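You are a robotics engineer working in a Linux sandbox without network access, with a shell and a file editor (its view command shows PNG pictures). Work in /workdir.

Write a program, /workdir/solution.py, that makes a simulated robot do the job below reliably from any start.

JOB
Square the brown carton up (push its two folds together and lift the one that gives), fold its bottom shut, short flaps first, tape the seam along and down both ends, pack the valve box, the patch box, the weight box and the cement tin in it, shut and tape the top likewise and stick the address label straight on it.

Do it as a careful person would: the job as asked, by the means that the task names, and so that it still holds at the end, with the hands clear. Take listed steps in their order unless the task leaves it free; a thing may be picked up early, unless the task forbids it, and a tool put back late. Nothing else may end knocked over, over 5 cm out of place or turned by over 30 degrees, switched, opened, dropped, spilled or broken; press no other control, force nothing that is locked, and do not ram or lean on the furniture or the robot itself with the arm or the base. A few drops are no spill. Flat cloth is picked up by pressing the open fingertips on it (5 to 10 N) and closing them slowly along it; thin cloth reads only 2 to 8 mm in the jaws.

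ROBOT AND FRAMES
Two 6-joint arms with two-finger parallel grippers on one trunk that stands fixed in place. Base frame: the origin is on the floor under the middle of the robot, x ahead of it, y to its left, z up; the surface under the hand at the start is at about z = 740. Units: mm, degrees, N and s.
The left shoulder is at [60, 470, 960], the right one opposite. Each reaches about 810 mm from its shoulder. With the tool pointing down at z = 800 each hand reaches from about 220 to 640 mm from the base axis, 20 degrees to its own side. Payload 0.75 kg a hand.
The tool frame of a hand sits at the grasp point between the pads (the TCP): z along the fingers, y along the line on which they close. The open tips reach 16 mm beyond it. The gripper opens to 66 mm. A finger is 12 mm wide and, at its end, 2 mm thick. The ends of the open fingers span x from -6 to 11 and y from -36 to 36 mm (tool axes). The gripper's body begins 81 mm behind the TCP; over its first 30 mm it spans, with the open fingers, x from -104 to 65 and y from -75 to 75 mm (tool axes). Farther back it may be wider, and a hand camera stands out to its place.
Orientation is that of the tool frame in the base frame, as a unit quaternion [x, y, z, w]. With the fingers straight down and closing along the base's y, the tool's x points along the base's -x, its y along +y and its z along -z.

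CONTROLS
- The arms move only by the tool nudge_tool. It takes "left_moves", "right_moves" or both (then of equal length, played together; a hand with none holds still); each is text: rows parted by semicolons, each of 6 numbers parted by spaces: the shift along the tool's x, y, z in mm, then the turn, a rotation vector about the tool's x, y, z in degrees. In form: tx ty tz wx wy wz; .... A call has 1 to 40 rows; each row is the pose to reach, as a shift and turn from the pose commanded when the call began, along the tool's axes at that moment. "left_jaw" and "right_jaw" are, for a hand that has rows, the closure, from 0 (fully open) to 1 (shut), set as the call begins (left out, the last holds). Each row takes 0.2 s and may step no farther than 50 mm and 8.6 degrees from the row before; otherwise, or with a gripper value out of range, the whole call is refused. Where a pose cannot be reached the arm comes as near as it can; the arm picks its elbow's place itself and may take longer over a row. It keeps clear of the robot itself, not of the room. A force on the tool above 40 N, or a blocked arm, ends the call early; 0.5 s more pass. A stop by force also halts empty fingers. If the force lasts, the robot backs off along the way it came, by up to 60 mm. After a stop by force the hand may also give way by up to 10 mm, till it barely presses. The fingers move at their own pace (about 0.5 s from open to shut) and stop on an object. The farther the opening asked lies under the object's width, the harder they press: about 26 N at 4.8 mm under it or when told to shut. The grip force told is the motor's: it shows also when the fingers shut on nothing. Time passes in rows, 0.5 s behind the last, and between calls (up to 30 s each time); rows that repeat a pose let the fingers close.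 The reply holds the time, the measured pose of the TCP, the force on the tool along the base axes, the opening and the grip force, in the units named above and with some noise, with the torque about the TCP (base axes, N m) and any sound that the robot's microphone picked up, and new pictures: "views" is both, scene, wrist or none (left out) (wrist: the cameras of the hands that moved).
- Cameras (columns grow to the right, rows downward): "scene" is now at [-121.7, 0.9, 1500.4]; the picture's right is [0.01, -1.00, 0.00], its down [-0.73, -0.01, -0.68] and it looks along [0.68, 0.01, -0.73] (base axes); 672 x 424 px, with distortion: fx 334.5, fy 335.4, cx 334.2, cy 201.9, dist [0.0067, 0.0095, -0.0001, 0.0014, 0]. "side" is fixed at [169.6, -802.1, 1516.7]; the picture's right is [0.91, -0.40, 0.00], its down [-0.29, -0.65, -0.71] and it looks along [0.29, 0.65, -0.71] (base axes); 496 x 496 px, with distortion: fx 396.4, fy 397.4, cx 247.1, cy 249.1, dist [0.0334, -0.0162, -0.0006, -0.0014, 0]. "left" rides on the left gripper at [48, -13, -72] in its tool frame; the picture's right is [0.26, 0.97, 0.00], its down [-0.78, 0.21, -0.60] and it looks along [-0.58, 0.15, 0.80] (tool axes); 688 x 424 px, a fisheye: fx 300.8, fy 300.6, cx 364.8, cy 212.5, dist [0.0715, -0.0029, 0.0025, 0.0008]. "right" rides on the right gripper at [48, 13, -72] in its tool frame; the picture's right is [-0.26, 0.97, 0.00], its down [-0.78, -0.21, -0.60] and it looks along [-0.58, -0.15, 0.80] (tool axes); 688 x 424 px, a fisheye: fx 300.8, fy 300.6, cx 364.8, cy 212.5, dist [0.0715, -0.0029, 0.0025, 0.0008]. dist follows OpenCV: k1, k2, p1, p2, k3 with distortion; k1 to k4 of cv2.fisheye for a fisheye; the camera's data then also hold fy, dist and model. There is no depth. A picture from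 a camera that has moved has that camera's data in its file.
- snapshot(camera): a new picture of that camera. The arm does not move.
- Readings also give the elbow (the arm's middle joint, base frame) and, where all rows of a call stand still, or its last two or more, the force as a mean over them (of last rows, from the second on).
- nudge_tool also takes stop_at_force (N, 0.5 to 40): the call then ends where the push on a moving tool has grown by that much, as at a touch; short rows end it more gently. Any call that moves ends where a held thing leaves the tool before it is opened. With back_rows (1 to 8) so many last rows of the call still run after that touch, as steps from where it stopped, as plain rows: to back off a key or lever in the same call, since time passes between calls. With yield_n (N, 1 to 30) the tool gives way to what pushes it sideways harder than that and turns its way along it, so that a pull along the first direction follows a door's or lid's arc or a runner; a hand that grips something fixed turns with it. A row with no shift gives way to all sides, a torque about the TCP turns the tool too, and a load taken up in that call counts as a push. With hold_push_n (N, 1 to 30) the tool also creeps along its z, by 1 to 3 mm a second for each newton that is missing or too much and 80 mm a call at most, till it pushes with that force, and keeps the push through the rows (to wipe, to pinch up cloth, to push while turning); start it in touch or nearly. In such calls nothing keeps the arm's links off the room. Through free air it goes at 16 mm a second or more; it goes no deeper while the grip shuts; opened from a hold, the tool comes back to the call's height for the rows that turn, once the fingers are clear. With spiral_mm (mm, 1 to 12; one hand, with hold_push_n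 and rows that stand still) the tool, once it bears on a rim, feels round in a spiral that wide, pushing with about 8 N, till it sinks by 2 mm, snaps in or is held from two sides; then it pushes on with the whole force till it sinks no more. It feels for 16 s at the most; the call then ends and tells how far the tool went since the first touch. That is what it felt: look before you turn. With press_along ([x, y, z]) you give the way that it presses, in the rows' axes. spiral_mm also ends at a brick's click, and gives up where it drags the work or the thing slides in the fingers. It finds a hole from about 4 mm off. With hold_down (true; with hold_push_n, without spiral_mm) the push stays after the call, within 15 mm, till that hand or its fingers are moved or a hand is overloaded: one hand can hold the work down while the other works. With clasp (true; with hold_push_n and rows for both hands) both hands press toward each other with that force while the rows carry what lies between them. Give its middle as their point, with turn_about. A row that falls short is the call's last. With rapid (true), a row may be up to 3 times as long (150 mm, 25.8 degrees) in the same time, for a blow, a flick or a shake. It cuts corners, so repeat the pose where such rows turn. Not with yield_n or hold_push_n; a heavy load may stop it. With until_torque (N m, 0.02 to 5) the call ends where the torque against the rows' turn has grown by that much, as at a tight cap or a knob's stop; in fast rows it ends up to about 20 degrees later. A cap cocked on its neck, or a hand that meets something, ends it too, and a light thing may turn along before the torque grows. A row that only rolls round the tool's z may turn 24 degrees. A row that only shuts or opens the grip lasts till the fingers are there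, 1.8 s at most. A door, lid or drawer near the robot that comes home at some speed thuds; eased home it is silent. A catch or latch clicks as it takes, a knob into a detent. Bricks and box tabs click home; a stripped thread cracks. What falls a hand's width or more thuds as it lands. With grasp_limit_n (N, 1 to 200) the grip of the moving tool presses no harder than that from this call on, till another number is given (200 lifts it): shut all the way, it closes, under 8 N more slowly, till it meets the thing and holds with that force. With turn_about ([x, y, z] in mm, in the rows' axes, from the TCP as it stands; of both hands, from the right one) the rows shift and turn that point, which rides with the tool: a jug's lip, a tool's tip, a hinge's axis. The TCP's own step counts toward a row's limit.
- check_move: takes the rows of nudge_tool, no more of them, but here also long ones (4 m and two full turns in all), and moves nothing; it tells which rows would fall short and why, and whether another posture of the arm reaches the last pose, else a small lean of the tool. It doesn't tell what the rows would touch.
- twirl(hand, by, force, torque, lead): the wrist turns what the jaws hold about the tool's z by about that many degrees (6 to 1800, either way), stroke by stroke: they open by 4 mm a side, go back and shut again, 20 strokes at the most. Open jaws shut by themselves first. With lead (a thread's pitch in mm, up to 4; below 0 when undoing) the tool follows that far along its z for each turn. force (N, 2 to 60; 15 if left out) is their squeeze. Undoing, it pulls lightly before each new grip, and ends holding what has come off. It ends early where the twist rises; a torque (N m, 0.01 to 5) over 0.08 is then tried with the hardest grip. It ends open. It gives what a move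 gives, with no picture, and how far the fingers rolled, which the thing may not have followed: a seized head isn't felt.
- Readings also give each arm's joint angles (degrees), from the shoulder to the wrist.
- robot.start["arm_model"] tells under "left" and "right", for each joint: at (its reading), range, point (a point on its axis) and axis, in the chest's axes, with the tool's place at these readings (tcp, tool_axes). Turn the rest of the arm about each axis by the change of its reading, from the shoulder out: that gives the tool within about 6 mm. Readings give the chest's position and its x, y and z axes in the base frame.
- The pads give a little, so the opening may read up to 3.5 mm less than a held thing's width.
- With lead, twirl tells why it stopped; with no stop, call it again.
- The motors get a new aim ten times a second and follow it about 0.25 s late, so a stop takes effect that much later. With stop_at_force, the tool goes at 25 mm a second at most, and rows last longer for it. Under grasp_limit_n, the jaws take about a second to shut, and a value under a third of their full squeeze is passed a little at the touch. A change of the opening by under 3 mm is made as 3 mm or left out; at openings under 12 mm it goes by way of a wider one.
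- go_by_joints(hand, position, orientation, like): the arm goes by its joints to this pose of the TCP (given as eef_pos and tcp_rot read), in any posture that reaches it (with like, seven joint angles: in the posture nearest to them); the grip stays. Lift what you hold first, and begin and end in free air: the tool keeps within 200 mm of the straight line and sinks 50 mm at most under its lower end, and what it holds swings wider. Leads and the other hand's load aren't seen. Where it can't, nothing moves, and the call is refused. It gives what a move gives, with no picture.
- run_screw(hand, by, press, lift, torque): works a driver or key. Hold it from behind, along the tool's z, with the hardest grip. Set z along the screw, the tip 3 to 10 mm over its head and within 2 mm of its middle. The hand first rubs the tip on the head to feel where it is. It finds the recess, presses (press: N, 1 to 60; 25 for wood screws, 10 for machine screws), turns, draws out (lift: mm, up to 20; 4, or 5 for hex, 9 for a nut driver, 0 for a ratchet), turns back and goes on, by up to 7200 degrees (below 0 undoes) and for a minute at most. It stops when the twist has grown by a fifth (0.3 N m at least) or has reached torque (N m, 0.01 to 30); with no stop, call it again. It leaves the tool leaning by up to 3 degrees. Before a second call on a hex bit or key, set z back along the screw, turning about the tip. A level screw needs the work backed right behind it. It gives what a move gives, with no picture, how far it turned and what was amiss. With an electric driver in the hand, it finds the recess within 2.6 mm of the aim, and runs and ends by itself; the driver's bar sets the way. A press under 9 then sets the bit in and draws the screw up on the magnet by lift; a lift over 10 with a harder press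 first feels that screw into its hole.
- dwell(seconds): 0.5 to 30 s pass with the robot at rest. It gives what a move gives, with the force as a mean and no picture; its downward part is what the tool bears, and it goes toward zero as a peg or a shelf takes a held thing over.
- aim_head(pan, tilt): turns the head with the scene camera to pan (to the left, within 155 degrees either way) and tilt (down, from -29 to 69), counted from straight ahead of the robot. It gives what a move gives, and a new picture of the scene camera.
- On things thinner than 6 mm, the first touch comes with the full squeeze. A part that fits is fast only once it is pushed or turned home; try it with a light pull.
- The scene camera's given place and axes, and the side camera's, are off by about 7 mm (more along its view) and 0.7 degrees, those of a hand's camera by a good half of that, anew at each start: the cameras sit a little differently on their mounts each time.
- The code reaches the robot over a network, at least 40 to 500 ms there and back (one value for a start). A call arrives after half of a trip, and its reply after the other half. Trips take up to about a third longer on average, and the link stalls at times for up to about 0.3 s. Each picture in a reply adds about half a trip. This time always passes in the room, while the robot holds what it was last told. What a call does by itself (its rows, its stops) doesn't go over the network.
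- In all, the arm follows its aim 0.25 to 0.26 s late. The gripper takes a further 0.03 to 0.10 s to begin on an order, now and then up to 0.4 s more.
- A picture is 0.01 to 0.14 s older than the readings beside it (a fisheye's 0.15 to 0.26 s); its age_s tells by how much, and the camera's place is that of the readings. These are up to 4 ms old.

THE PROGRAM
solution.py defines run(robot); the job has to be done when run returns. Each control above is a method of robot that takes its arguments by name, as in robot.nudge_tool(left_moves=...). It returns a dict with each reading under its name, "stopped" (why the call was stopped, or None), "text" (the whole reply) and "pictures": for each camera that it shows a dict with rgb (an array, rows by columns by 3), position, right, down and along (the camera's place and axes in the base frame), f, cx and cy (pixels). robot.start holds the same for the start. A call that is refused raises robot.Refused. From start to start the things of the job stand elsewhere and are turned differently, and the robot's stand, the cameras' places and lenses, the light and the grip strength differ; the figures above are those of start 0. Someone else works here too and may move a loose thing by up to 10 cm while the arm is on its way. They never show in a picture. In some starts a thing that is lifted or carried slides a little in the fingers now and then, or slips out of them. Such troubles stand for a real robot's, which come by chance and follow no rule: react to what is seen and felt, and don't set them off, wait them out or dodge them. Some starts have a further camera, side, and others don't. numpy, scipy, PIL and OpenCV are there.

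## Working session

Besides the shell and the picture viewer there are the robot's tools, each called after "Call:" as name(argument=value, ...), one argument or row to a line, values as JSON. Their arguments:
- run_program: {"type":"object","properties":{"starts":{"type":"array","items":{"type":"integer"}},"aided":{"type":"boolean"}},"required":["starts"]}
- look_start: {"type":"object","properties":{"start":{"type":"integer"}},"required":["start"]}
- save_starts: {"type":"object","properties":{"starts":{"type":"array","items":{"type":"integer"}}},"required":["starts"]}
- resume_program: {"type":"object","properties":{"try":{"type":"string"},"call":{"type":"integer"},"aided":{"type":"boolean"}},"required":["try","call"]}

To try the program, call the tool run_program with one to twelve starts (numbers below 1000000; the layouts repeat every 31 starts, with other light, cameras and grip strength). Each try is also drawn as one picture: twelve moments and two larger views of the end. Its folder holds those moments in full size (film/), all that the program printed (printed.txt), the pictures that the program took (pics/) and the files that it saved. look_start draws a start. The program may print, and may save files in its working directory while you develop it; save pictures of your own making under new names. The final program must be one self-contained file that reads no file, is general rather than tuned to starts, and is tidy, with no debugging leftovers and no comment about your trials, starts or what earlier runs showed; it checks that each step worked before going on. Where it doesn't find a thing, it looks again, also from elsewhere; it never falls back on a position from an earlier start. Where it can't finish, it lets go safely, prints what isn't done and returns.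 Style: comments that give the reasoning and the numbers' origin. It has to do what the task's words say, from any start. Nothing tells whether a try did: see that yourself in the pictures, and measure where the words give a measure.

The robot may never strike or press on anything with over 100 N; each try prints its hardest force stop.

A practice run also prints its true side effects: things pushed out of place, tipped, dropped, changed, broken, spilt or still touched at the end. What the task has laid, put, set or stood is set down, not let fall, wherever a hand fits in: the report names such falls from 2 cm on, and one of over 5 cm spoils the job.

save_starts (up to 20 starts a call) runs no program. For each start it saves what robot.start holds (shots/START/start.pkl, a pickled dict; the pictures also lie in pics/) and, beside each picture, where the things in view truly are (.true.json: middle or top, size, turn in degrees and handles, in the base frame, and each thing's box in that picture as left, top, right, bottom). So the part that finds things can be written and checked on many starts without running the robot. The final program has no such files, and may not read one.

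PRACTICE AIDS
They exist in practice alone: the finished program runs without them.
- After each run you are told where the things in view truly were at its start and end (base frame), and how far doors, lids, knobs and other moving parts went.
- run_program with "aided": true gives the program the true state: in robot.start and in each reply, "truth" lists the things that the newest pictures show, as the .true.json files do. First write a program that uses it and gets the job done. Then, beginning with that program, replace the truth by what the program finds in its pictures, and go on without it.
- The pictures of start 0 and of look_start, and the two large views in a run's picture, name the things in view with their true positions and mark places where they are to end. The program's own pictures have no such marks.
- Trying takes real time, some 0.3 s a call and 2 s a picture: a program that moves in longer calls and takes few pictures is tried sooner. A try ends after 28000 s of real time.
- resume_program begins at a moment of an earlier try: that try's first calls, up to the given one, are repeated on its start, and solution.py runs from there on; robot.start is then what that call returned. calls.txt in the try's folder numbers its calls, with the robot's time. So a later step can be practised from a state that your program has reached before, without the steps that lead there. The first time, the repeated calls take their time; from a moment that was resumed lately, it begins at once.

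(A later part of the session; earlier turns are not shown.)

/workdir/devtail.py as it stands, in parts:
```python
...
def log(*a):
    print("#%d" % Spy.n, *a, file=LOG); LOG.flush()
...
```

Call:
run_program(
  starts=[0],
  aided=true,
)

```text
start 0: the program ran to its end; ended at 138 s after 74 calls; force stops 0; side effects: none; picture: runs/067_start0/film.png
truly, at the start (base frame, mm): brown carton middle [440.0, -215.0, 742.0], turned -90.0 degrees; valve box middle [290.0, -31.0, 761.0], turned -102.0 degrees; brown carton inside top [395.0, -215.0, 828.0], turned -90.0 degrees; patch box middle [338.0, 147.0, 756.0], turned -21.0 degrees; weight box middle [435.0, 77.0, 757.0], turned 72.0 degrees; cement tin middle [445.0, 0.0, 766.0], turned -90.0 degrees; address label middle [555.0, 30.0, 815.0], turned -90.0 degrees; brown carton back wall middle [440.0, -385.0, 752.0], turned to 178.0 degrees (shut 90.0, open 0.0); brown carton back top flap middle [534.0, -385.0, 752.0], turned to 0.0 degrees (shut 90.0, open 0.0); brown carton right wall middle [440.0, -420.0, 745.0], turned to 2.0 degrees (shut 90.0, open 0.0); brown carton right top flap middle [530.0, -420.0, 745.0], turned to -0.0 degrees (shut 90.0, open 0.0); brown carton back bottom flap middle [346.0, -385.0, 752.0], turned to 0.0 degrees (shut 90.0, open 0.0); brown carton front top flap middle [534.0, -215.0, 742.0], turned to 0.0 degrees (shut 90.0, open 0.0); brown carton right bottom flap middle [350.0, -420.0, 745.0], turned to -0.0 degrees (shut 90.0, open 0.0); brown carton left wall middle [440.0, -180.0, 749.0], turned to 2.0 degrees (shut 90.0, open 0.0); brown carton left top flap middle [530.0, -180.0, 749.0], turned to 0.0 degrees (shut 90.0, open 0.0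)
truly, at the end (base frame, mm): brown carton middle [468.0, -210.0, 742.0], turned -113.0 degrees; valve box middle [287.0, 257.0, 761.0], turned -89.0 degrees; brown carton inside top [427.0, -193.0, 829.0], turned -113.0 degrees; patch box middle [338.0, 147.0, 756.0], turned -21.0 degrees; weight box middle [435.0, 77.0, 757.0], turned 72.0 degrees; cement tin middle [513.0, 143.0, 766.0], turned -91.0 degrees; address label middle [555.0, 30.0, 815.0], turned -90.0 degrees
truly, parts that move: brown carton back wall turns from 90 (shut) to 0 (open) degrees: 178 at the start, 178 to 178 on the way, 178 at the end; brown carton back top flap turns from 90 (shut) to 0 (open) degrees: 0 at the start, 0 to 0 on the way, -0 at the end; brown carton right wall turns from 90 (shut) to 0 (open) degrees: 2 at the start, 2 to 2 on the way, 2 at the end; brown carton right top flap turns from 90 (shut) to 0 (open) degrees: -0 at the start, -0 to -0 on the way, 0 at the end; brown carton back bottom flap turns from 90 (shut) to 0 (open) degrees: 0 at the start, 0 to 0 on the way, 0 at the end; brown carton front top flap turns from 90 (shut) to 0 (open) degrees: 0 at the start, 0 to 0 on the way, 0 at the end; brown carton right bottom flap turns from 90 (shut) to 0 (open) degrees: -0 at the start, -0 to -0 on the way, 0 at the end; brown carton left wall turns from 90 (shut) to 0 (open) degrees: 2 at the start, 2 to 2 on the way, 2 at the end
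FAILED 2 slide_flat Trouble("the flat carton isn't seen")
```

```bash
cd /workdir && cat > last.sh <<'EOF'
#!/bin/bash
# last.sh [width] [grep -v pattern]
cd /workdir; D=$(ls -d runs/* | tail -1); ln -sfn $D cur; echo $D $(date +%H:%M); grep -vE "${2:-^$}" $D/log.txt 2>/dev/null | cut -c1-${1:-200}; grep -A8 Traceback $D/printed.txt | cut -c1-200
EOF
./last.sh 190
```

```text
runs/067_start0 02:46
#28 [-0.9 -0.1 -0.2  3.3 -2.1  3.7  1.1 -2.3  5.8  0.5  0.3  0.1 -0.4 -0.1 -0.  -0.  -0.6  0.6  0.3  2.2  0.6 -0.   0.1  0.1 -0.6 -6.4 14.4  0.2 -0.2  0.2]
#31 flat [450.  -98.4  -1. ] 0.70 no carton in truth
#31 valve box [296.1 -34.8] 79 ('err', array([ 6.1, -3.8]), 1, 0)
#31 patch box [348.2 145.1] -24 ('err', array([10.2, -1.9]), -3, 0)
#31 weight box [442.8  76.3] 68 ('err', array([ 7.8, -0.7]), -4, 0)
#31 cement tin [453.5  -4. ] -6 ('err', array([ 8.5, -4. ]), 84, 0)
#31 === done 0 look_round cpu 23 t None
#31 plan [380. -60.   0.] {'left': ((-85, -50), 55), 'right': ((0, -330), 15)} 8 front 260.0 345.0
#34 cement tin [452.9  -5.1] -6 ('err', array([ 7.9, -5.1]), 84, 0)
#38 at good l at [451.4  -5.7 784.5] err [ 0.1 -1.8  1.9] [-0.6  0.1  0.2] F [-10.   14.5   3.1] w 66.0
#39 gripped l at [453.6  -5.9 784.1] err [ 2.3 -2.   1.4] [-0.9 -0.1  0.6] F [-11.3  14.8   4. ] w 48.5
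#44 put l at [522.8 137.5 785.9] err [4.5 1.3 6.3] [-0.  -0.8 -0. ] F [-6.9  5.5  9.6] w 48.5
#46 cement tin [520. 135.] -6 ('err', array([ 75., 135.]), 84, 0)
#49 valve box [295.1 -35.5] 77 ('err', array([ 5.1, -4.5]), -1, 0)
#53 at good l at [293.6 -35.3 770.5] err [-1.5  0.2 -3.5] [ 0.3  0.  -0.4] F [-2.5  3.  -7.1] w 65.5
#54 gripped l at [294.  -36.4 773.4] err [-1.  -0.9 -0.6] [ 0.3  0.  -0.8] F [  4.9 -11.2   0.6] w 46.8
#59 put l at [295.4 252.6 774. ] err [ 0.4 -2.4  3. ] [-0.6 -0.2  0.5] F [ 1.   0.  18.7] w 47.0
#61 valve box [295. 255.] 90 ('err', array([  5., 286.]), 12, 0)
#61 === done 1 make_room cpu 1 t 106.4
#64 flat [450.  -98.6  -1. ] 0.69 no carton in truth
#69 pressed l at [ 368.6 -140.8  771.1] err [ 4.3 -6.9 18.9] [-1.8 -0.5  0.5] F [-8.  11.9 11.9] w 65.8
#69 pressed r at [ 445.4 -434.3  768. ] err [ 1.3 -1.6  9.6] [ 0.3 -0.3 -0.3] F [-7.8 -2.4 28.4] w 66.0
#70 slid l at [298.2 -96.  755.3] err [3.2 0.9 3.1] [-0.1 -0.2  0.4] F [  7.3 -10.6  -9.3] w 65.5
#70 slid r at [ 392.  -397.4  770.3] err [12.  -3.2 11.9] [-0.1 -2.8  0. ] F [13.5 -2.9  7.2] w 65.0
#74 flat [374.3 -90.    1.2] 0.27 no carton in truth
#74 FAILED 2 slide_flat Trouble("the flat carton isn't seen") [('slide_flat', 1392), ('see_flat', 1203)]
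```

```bash
cd /workdir && ls && wc -l src/*.py
```

```text
an1.py
an10.py
an11.py
an2.py
an3.py
an4.py
an5.py
an6.py
an7.py
an8.py
an9.py
base.py
build.py
calib.py
cam.py
cur
dev.py
devtail.py
dry.py
exp0.py
exp1.py
exp10.py
exp11.py
exp12.py
exp13.py
exp14.py
exp15.py
exp16.py
exp17.py
exp18.py
exp19.py
exp2.py
exp20.py
exp21.py
exp22.py
exp23.py
exp24.py
exp25.py
exp26.py
exp27.py
exp3.py
exp4.py
exp5.py
exp6.py
exp7.py
exp8.py
exp9.py
feas.py
kin.py
last.sh
lay.py
log.txt
lt.py
mk.py
mock.py
mont.py
pics
runs
s1.py
s2.py
shots
solution.py
src
start0
t0.py
t1.py
t2.py
t3.py
t4.py
t5.py
t6.py
t7.py
t8.py
v
xb.py
  219 src/a_geometry.py
  281 src/b_view.py
  264 src/c_robot.py
  120 src/d_things.py
  175 src/e_room.py
   88 src/f_moves.py
  321 src/g_job.py
 1468 total
```

```bash
cd /workdir && cat src/a_geometry.py src/c_robot.py
```

```text
import itertools
import math

import cv2
import numpy as np
from scipy import ndimage
from scipy.optimize import least_squares
from scipy.spatial.transform import Rotation

L, R = "left", "right"
X, Y, Z = np.eye(3)
TABLE = 740.0


class Trouble(Exception):
    """A step did not do what it should."""


# ---------------------------------------------------------------- geometry (mm, degrees, 4 x 4 poses)

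def vec(*a):
    return np.array(a, float)


def norm(v):
    return float(np.linalg.norm(v))


def unit(v):
    return np.asarray(v, float) / norm(v)


def sin(deg):
    return math.sin(math.radians(deg))


def cos(deg):
    return math.cos(math.radians(deg))


def wrap(a, period=360.0):
    return (a + period / 2) % period - period / 2


def rot(axis, deg):
    x, y, z = unit(axis)
    c, s = cos(deg), sin(deg)
    k = 1 - c
    return np.array([[c + x * x * k, x * y * k - z * s, x * z * k + y * s],
                     [x * y * k + z * s, c + y * y * k, y * z * k - x * s],
                     [x * z * k - y * s, y * z * k + x * s, c + z * z * k]])


def rotv(v):
    return rot(v, norm(v)) if norm(v) > 1e-9 else np.eye(3)


def logr(m):
    return np.degrees(Rotation.from_matrix(m).as_rotvec())


def pose(p=(0, 0, 0), r=None):
    t = np.eye(4)
    t[:3, 3] = p
    if r is not None:
        t[:3, :3] = r
    return t


def level(x, y, yaw, z=TABLE):
    return pose((x, y, z), rot(Z, yaw))


def yaw_of(t):
    return math.degrees(math.atan2(t[1, 0], t[0, 0]))


def inv(t):
    return pose(-t[:3, :3].T @ t[:3, 3], t[:3, :3].T)


def at(t, p):
    return np.asarray(p, float) @ t[:3, :3].T + t[:3, 3]


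def shifted(t, d):
    return pose(t[:3, 3] + d, t[:3, :3])


def backed(t, mm):
    """The tool drawn back along its own axis."""
    return shifted(t, -mm * t[:3, 2])


def axes(z, y=None, x=None):
    """The turn whose z is given and whose y (or x) lies as near to the given one as it can."""
    z = unit(z)
    y = np.cross(z, x) if y is None else y
    y = unit(y - z * np.dot(y, z))
    return np.column_stack([np.cross(y, z), y, z])


def lean(deg, way):
    """Straight down, leant by deg toward the level direction way."""
    return -Z * cos(deg) + unit(way) * sin(deg)


def blend(a, b, s):
    return pose(a[:3, 3] * (1 - s) + b[:3, 3] * s, a[:3, :3] @ rotv(s * logr(a[:3, :3].T @ b[:3, :3])))


def gap(a, b):
    turn = math.degrees(math.acos(min(1.0, max(-1.0, (np.sum(a[:3, :3] * b[:3, :3]) - 1) / 2))))
    return norm(a[:3, 3] - b[:3, 3]), turn


def between(a, b, mm=30, deg=6):
    """Poses after a up to b, in steps no longer than mm and deg."""
    d, r = gap(a, b)
    n = max(1, math.ceil(max(d / mm, r / deg) - 1e-6))
    return [blend(a, b, (k + 1) / n) for k in range(n)]


def chain(poses, mm=30, deg=6):
    return [poses[0]] + [t for a, b in zip(poses, poses[1:]) for t in between(a, b, mm, deg)]


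def grid(*ranges):
    return np.array(list(itertools.product(*ranges)), float)


def block(xs, ys, zs):
    return grid(xs, ys, zs)


def ring(x, y, radius, heights, n=16):
    return np.array([(x + radius * cos(360 * k / n), y + radius * sin(360 * k / n), z) for z in heights for k in range(n)])


# ---------------------------------------------------------------- the arm
# Link lengths and joint ranges are those of robot.start["arm_model"]; the third of its seven joints is fixed.

SHOULDER = {L: vec(60, 470, 960), R: vec(60, -470, 960)}
MIRROR = {L: -1.0, R: 1.0}
UPPER_ARM, FOREARM, WRIST = vec(59.55, 0, 300), 300.0, 199.7
Q_LO, Q_HI = vec(-175, -104, 2, -175, -105, -175), vec(175, 70, 178, 175, 126, 175)
# What each joint's reading lacks of its true angle; the calibration fills this in.
ZERO = {L: np.zeros(6), R: np.zeros(6)}


def links(hand, q):
    """Elbow, wrist and tool pose."""
    m = MIRROR[hand]
    r2 = rot(Z, m * q[0]) @ rot(Y, q[1])
    r3 = r2 @ rot(Y, q[2])
    elbow = SHOULDER[hand] + r2 @ UPPER_ARM
    wrist = elbow + r3[:, 2] * FOREARM
    r6 = r3 @ rot(Z, m * q[3]) @ rot(Y, q[4]) @ rot(Z, m * q[5])
    return elbow, wrist, pose(wrist + r6[:, 2] * WRIST, r6)


def fk(hand, q):
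    return links(hand, q)[2]


def slack_of_joints(hand, q):
    """Degrees left to the nearest end of a joint's range. A nearly straight elbow counts as an end too."""
    return min(np.min(q - Q_LO - ZERO[hand]), np.min(Q_HI + ZERO[hand] - q), q[2] - 18)


def postures(hand, t):
    """The sets of joint angles (elbow up, wrist bent either way) that put the tool at t."""
    m = MIRROR[hand]
    w = t[:3, 3] - WRIST * t[:3, 2] - SHOULDER[hand]
    upper = norm(UPPER_ARM)
    c = (w @ w - upper ** 2 - FOREARM ** 2) / (2 * upper * FOREARM)
    if abs(c) > 1:
        return []
    bend, knee = math.acos(c), math.atan2(UPPER_ARM[0], UPPER_ARM[2])
    q1 = math.degrees(math.atan2(w[1], w[0]))
    q2 = math.degrees(math.atan2(math.hypot(w[0], w[1]), w[2]) - knee
                      - math.atan2(FOREARM * math.sin(bend), upper + FOREARM * math.cos(bend)))
    q3 = math.degrees(bend + knee)
    r = (rot(Z, q1) @ rot(Y, q2 + q3)).T @ t[:3, :3]
    found = []
    for s in (1, -1):
        q5 = s * math.degrees(math.acos(min(1.0, max(-1.0, r[2, 2]))))
        q4 = math.degrees(math.atan2(s * r[1, 2], s * r[0, 2]))
        q6 = math.degrees(math.atan2(s * r[2, 1], -s * r[2, 0]))
        found.append(vec(m * q1, q2, q3, m * q4, q5, m * q6))
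    return [q for q in found if slack_of_joints(hand, q) > -4]


def ik(hand, t, near):
    return min(postures(hand, t), key=lambda q: np.abs(q - near)[3:].sum(), default=None)


def follow(hand, poses, q):
    """Joint angles along the poses from q on, or None where the arm would have to jump."""
    path = []
    for t in poses:
        before, q = q, ik(hand, t, q)
        if q is None or np.abs(q - before).max() > 45:
            return None
        path.append(q)
    return path


def ways(hand, poses):
    """(joint slack, first joint angles) for each posture that carries through all the poses."""
    poses = chain(poses, 50, 8)
    paths = filter(None, (follow(hand, poses, q) for q in postures(hand, poses[0])))
    # Within 10 degrees of a straight wrist, small turns of the tool swing the forearm's roll about.
    return [(min(min(slack_of_joints(hand, q), abs(q[4]) - 6) for q in path), path[0]) for path in paths]


def ease(hand, poses):
    """The joint slack of the best way through the poses; below 0, there is none."""
    return max((slack for slack, _ in ways(hand, poses)), default=-99.0)


# ---------------------------------------------------------------- self-calibration
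# The wrists' readings are off by degrees and the cameras sit a little askew. Both stay so for the whole job,
# so they are found once: the rays to a feature that two pictures share have to meet.

# Hand poses for it (x, y off the middle, z, lean ahead, lean inward, roll), varied so that every joint turns.
# The bench lies to the right, so the middle is at y = -60.
SURVEY = ((330, 330, 960, 0.0, 0.0, -60), (450, 340, 930, 0.6, 0.1, 0), (460, 200, 1000, 0.5, 0.9, 60),
          (300, 170, 930, 0.1, 0.7, -50), (380, 150, 1010, 0.0, 0.3, 40), (500, 280, 980, 0.9, 0.4, -40),
          (300, 360, 900, 0.3, 0.7, 70), (400, 260, 900, -0.1, 0.0, 10))
# Unknowns, with the spreads that the robot's description gives: joints and camera mount of each arm, head camera.
ARM_SPREAD = [0.7] * 3 + [4.0] * 3 + [4.0] * 3 + [0.3] * 3
SPREAD = np.array(ARM_SPREAD + ARM_SPREAD + [6.0] * 3 + [0.6] * 3)
FIRST = {L: 0, R: 12, "scene": 24}


def survey_pose(hand, k):
    x, y, z, ahead, inward, roll = SURVEY[k]
    m = MIRROR[hand]
    return pose((x, -m * y - 60, z), axes(vec(ahead, m * inward, -1), Y) @ rot(Z, m * roll))


def true_camera(errors, name, given, q):
    e = errors[FIRST[name]:]
    if name == "scene":
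        return given @ pose(e[:3], rotv(e[3:6]))
    return fk(name, q + e[:6]) @ inv(fk(name, q)) @ given @ pose(e[6:9], rotv(e[9:12]))


def shared_features(views):
    """For features seen in two pictures: the pictures' numbers and the rays in the cameras' axes."""
    sift = cv2.SIFT_create(1500, contrastThreshold=0.02)
    found = []
    for view in views:
        points, words = sift.detectAndCompute(cv2.cvtColor(view.rgb, cv2.COLOR_RGB2GRAY), None)
        found.append((view.ray([p.pt for p in points]) @ view.pose[:3, :3], words))
    shared = []
    for i, j in itertools.combinations(range(len(views)), 2):
        pairs = [a for a, b in cv2.BFMatcher().knnMatch(found[i][1], found[j][1], k=2) if a.distance < 0.75 * b.distance]
        a, b = found[i][0][[p.queryIdx for p in pairs]], found[j][0][[p.trainIdx for p in pairs]]
        # A feature that stays put in the picture is on the hand itself.
        keep = (a[:, 2] > 0.3) & (b[:, 2] > 0.3) & (np.linalg.norm(a - b, axis=1) > 0.01)
        a, b = a[keep], b[keep]
        if len(a) >= 15:
            agree = cv2.findEssentialMat(a[:, :2] / a[:, 2:], b[:, :2] / b[:, 2:], np.eye(3), cv2.RANSAC, 0.999, 0.004)[1]
            keep = [] if agree is None else np.flatnonzero(agree.ravel())
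            if len(keep) >= 12:
                shared += [(i, j, a[k], b[k]) for k in keep[::1 + len(keep) // 80]]
    if len(shared) < 500:
        raise Trouble("too few features to calibrate by")
    return [np.array(column) for column in zip(*shared)]


def calibrate(shots):
    """shots: (camera, view as given, joint readings). Returns the errors and the median miss in pixels."""
    first, second, rays_a, rays_b = shared_features([view for _, view, _ in shots])

    def misses(errors):
        c = np.array([true_camera(errors, name, view.pose, q) for name, view, q in shots])
        a = np.einsum("nij,nj->ni", c[first, :3, :3], rays_a)
        b = np.einsum("nij,nj->ni", c[second, :3, :3], rays_b)
        base = c[second, :3, 3] - c[first, :3, 3]
        na, nb = np.cross(base, a), np.cross(base, b)
        return 300 * np.sum(na * b, 1) / np.sqrt(np.sum(na * na + nb * nb, 1))

    errors = np.zeros(len(SPREAD))
    # False matches count for less and less.
    for scale, bound in ((8.0, np.arcsinh), (4.0, np.tanh), (1.0, np.tanh)):
        errors = least_squares(lambda e: np.r_[scale * bound(misses(e) / scale), 0.7 * e / SPREAD], errors, max_nfev=20).x
    return errors, float(np.median(np.abs(misses(errors))))


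# ---------------------------------------------------------------- the robot

OPEN = 66.0
TIP = 16.0      # the fingertips reach this far beyond the TCP
# The hand cameras' nominal places; only used to aim them.
CAMERA = {hand: pose((48, 13 * m, -72), axes((-0.58, -0.15 * m, 0.80), vec(-0.78, -0.21 * m, -0.60))) for hand, m in MIRROR.items()}


def tips(point, along, mount):
    """The tool pose with its fingertips at point, its fingers along a direction and its wide mount toward another."""
    r = axes(along, x=-np.asarray(mount, float))
    return pose(np.asarray(point, float) - TIP * r[:, 2], r)


def eye_at(hand, eye, target, down):
    """The tool pose whose camera is at eye and looks at target."""
    return pose(eye, axes(np.subtract(target, eye), np.asarray(down, float))) @ inv(CAMERA[hand])


def softness(hand, q):
    """Per joint: how far it sags, and by how much friction holds it back (degrees, fitted to readings of free moves)."""
    elbow, wrist, tool = links(hand, q)
    shoulder, out = SHOULDER[hand], rot(Z, MIRROR[hand] * q[0])[:, 0]
    masses = (elbow + wrist) / 2 + wrist + 110 * tool[:3, 2]
    on_shoulder = ((shoulder + elbow) / 2 + masses - 3 * shoulder) @ out / 1000
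    on_elbow = (masses - 2 * elbow) @ out / 1000
    return vec(0, 1.55 * on_shoulder, 0.7 * on_elbow, 0, 0, 0), vec(0.2, 0.62 + 0.5 * abs(on_shoulder), 0.46, 0.3, 0.3, 0.3)


class Arm:
    """aim is the true pose that is wanted; told is what the controller got, with sag, friction and errors allowed for."""

    def __init__(self, hand):
        self.hand = hand
        self.side, self.bias = np.zeros(6), np.zeros(6)
        self.jaw, self.load = OPEN, None
        self.q = self.pose = self.read = self.aim = self.told = self.force = self.width = None

    def take(self, reply):
        h = self.hand
        self.read = pose(reply[h + "_eef_pos"], Rotation.from_quat(reply[h + "_tcp_rot"]).as_matrix())
        self.q = np.delete(np.array(reply[h + "_joint angles"], float), 2) + ZERO[h]
        self.pose = fk(h, self.q)
        self.force, self.width = np.array(reply[h + "_ft_force"], float), reply[h + "_grip_width"]

    def halt(self):
        self.aim, self.told, self.bias = self.pose.copy(), self.read.copy(), np.zeros(6)

    def aimed_joints(self):
        q = ik(self.hand, self.aim, self.q)
        return self.q if q is None else q

    def order(self, q, before):
        """The joint readings to ask for, so that the arm gets from before to q."""
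        self.side = np.clip(self.side + (q - before) / 0.15, -1, 1)
        self.bias = self.bias * np.exp(-np.abs(q - before).max() / 40)
        sag, friction = softness(self.hand, q)
        return q - ZERO[self.hand] - sag + self.side * friction + self.bias


class Bot:
    def __init__(self, robot):
        self.robot = robot
        self.arm = {hand: Arm(hand) for hand in (L, R)}
        self.errors = np.zeros(len(SPREAD))
        self.casts = {}
        self.reply = None
        self.take(robot.start)
        for arm in self.arm.values():
            arm.halt()

    def take(self, reply):
        self.reply = reply
        for arm in self.arm.values():
            if arm.hand + "_eef_pos" in reply:
                arm.take(reply)
            # After any stop the controller holds both arms where they are.
            if reply.get("stopped"):
                arm.halt()

    def call(self, control, **arguments):
        try:
            self.take(getattr(self.robot, control)(**arguments))
        except self.robot.Refused as refusal:
            raise Trouble(f"{control} was refused: {refusal}") from None
        if self.reply.get("stopped"):
            raise Trouble(f"a move was stopped: {self.reply['stopped']}")

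    def jump(self, hand, q):
        """Goes by the joints: the only way to bend the wrist the other way."""
        arm = self.arm[hand]
        order = arm.order(q, arm.q)
        told = fk(hand, order)
        self.call("go_by_joints", hand=hand, position=told[:3, 3].tolist(), like=np.insert(order, 2, 0).tolist(),
                  orientation=Rotation.from_matrix(told[:3, :3]).as_quat().tolist())
        arm.aim, arm.told = fk(hand, q), told

    def send(self, paths, jaws=None, rest=0, **options):
        """Plays the hands' poses together, one a row, and then rests for some rows. jaws: openings in mm."""
        count = max(map(len, paths.values())) + rest
        paths = {hand: (list(path) + [path[-1]] * count)[:count] for hand, path in paths.items()}
        orders = {}
        for hand, path in paths.items():
            arm = self.arm[hand]
            first = arm.aimed_joints()
            joints = follow(hand, path, first)
            if joints is None:
                raise Trouble(f"the {hand} arm can't reach {path[-1][:3, 3].round()}")
            orders[hand] = [arm.told] + [fk(hand, arm.order(q, before)) for before, q in zip([first] + joints, joints)]
        for hand, opening in (jaws or {}).items():
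            self.arm[hand].jaw = opening
            options[hand + "_jaw"] = float(np.clip(1 - opening / OPEN, 0, 1))
        rows = []
        for k in range(count):
            parts = max(len(between(order[k], order[k + 1], 49, 8.4)) for order in orders.values())
            rows += [(k, {hand: blend(order[k], order[k + 1], (i + 1) / parts) for hand, order in orders.items()}) for i in range(parts)]
        for begin in range(0, len(rows), 40):
            batch = rows[begin:begin + 40]
            for hand in paths:
                arm = self.arm[hand]
                steps = [inv(arm.told) @ row[hand] for _, row in batch]
                options[hand + "_moves"] = ";".join(" ".join(f"{v:.3f}" for v in (*t[:3, 3], *logr(t[:3, :3]))) for t in steps)
                arm.told, arm.aim = batch[-1][1][hand], paths[hand][batch[-1][0]]
            self.call("nudge_tool", **options)

    def move(self, goals, mm=30, deg=6, **options):
        """Straight lines to a pose, or through a list of them; the hands pass their corners together."""
        goals = {hand: [self.arm[hand].aim] + (goal if isinstance(goal, list) else [goal]) for hand, goal in goals.items()}
        paths = {hand: [] for hand in goals}
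        for k in range(1, max(map(len, goals.values()))):
            legs = {hand: (goal[min(k, len(goal)) - 1], goal[min(k, len(goal) - 1)]) for hand, goal in goals.items()}
            count = max(len(between(a, b, mm, deg)) for a, b in legs.values())
            for hand, (a, b) in legs.items():
                paths[hand] += [blend(a, b, (i + 1) / count) for i in range(count)]
        self.send(paths, **options)

    def shift(self, shifts, **options):
        self.move({hand: shifted(self.arm[hand].aim, d) for hand, d in shifts.items()}, **options)

    def settle(self, *hands):
        """Makes up for what friction has left. Only for hands in free air: in touch it would press."""
        for hand in hands:
            arm = self.arm[hand]
            miss = arm.aimed_joints() - arm.q
            off = np.abs(miss) > 0.12
            arm.bias = arm.bias + miss * (off & (miss * arm.side > 0))
            arm.side = np.where(off, np.sign(miss), arm.side)
        self.send({hand: [self.arm[hand].aim] for hand in hands}, rest=1)

    def grip(self, jaws, rows=4, **options):
        self.send({hand: [self.arm[hand].aim] * rows for hand in jaws}, jaws, **options)

    def raw_view(self, camera):
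        self.call("snapshot", camera=camera)
        return View(self.reply["pictures"][camera])

    def see(self, camera="scene"):
        view = self.raw_view(camera)
        view.pose = true_camera(self.errors, camera, view.pose, self.arm[camera].q - ZERO[camera] if camera in self.arm else None)
        view.tone = view.tone - self.casts[camera]
        return view

    def survey(self):
        for hand, arm in self.arm.items():
            # At the start the controller's aim is not where the hand has sagged to; a joint move sets it anew.
            self.jump(hand, arm.q)
        self.call("aim_head", pan=-8, tilt=52)
        shots = []
        for k in range(len(SURVEY)):
            self.send({hand: joint_line(hand, arm.aimed_joints(), ik(hand, survey_pose(hand, k), arm.q))
                       for hand, arm in self.arm.items()}, rest=2)
            shots += [(hand, self.raw_view(hand), arm.q) for hand, arm in self.arm.items()]
            if k == 1:
                shots.append(("scene", self.raw_view("scene"), None))
        self.errors, miss = calibrate(shots)
        if miss > 1.0:
            raise Trouble("the cameras' pictures don't agree")
        for hand, arm in self.arm.items():
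            zero, aimed = self.errors[FIRST[hand]:][:6], arm.aimed_joints()
            ZERO[hand], arm.q, arm.aim = zero, arm.q + zero, fk(hand, aimed + zero)
            arm.pose = fk(hand, arm.q)
        for name, view, q in shots:
            view.pose = true_camera(self.errors, name, view.pose, q)
        self.casts = {camera: colour_cast([view for name, view, _ in shots if name == camera]) for camera in FIRST}


def joint_line(hand, a, b):
    """The tool's poses while the joints go evenly from a to b, a row apart."""
    fine = [fk(hand, a + (b - a) * k / 12) for k in range(13)]
    count = max(1, math.ceil(12 * max(max(d / 42, r / 7.5) for d, r in map(gap, fine, fine[1:]))), math.ceil(np.abs(b - a).max() / 12))
    return [fk(hand, a + (b - a) * (k + 1) / count) for k in range(count)]
```

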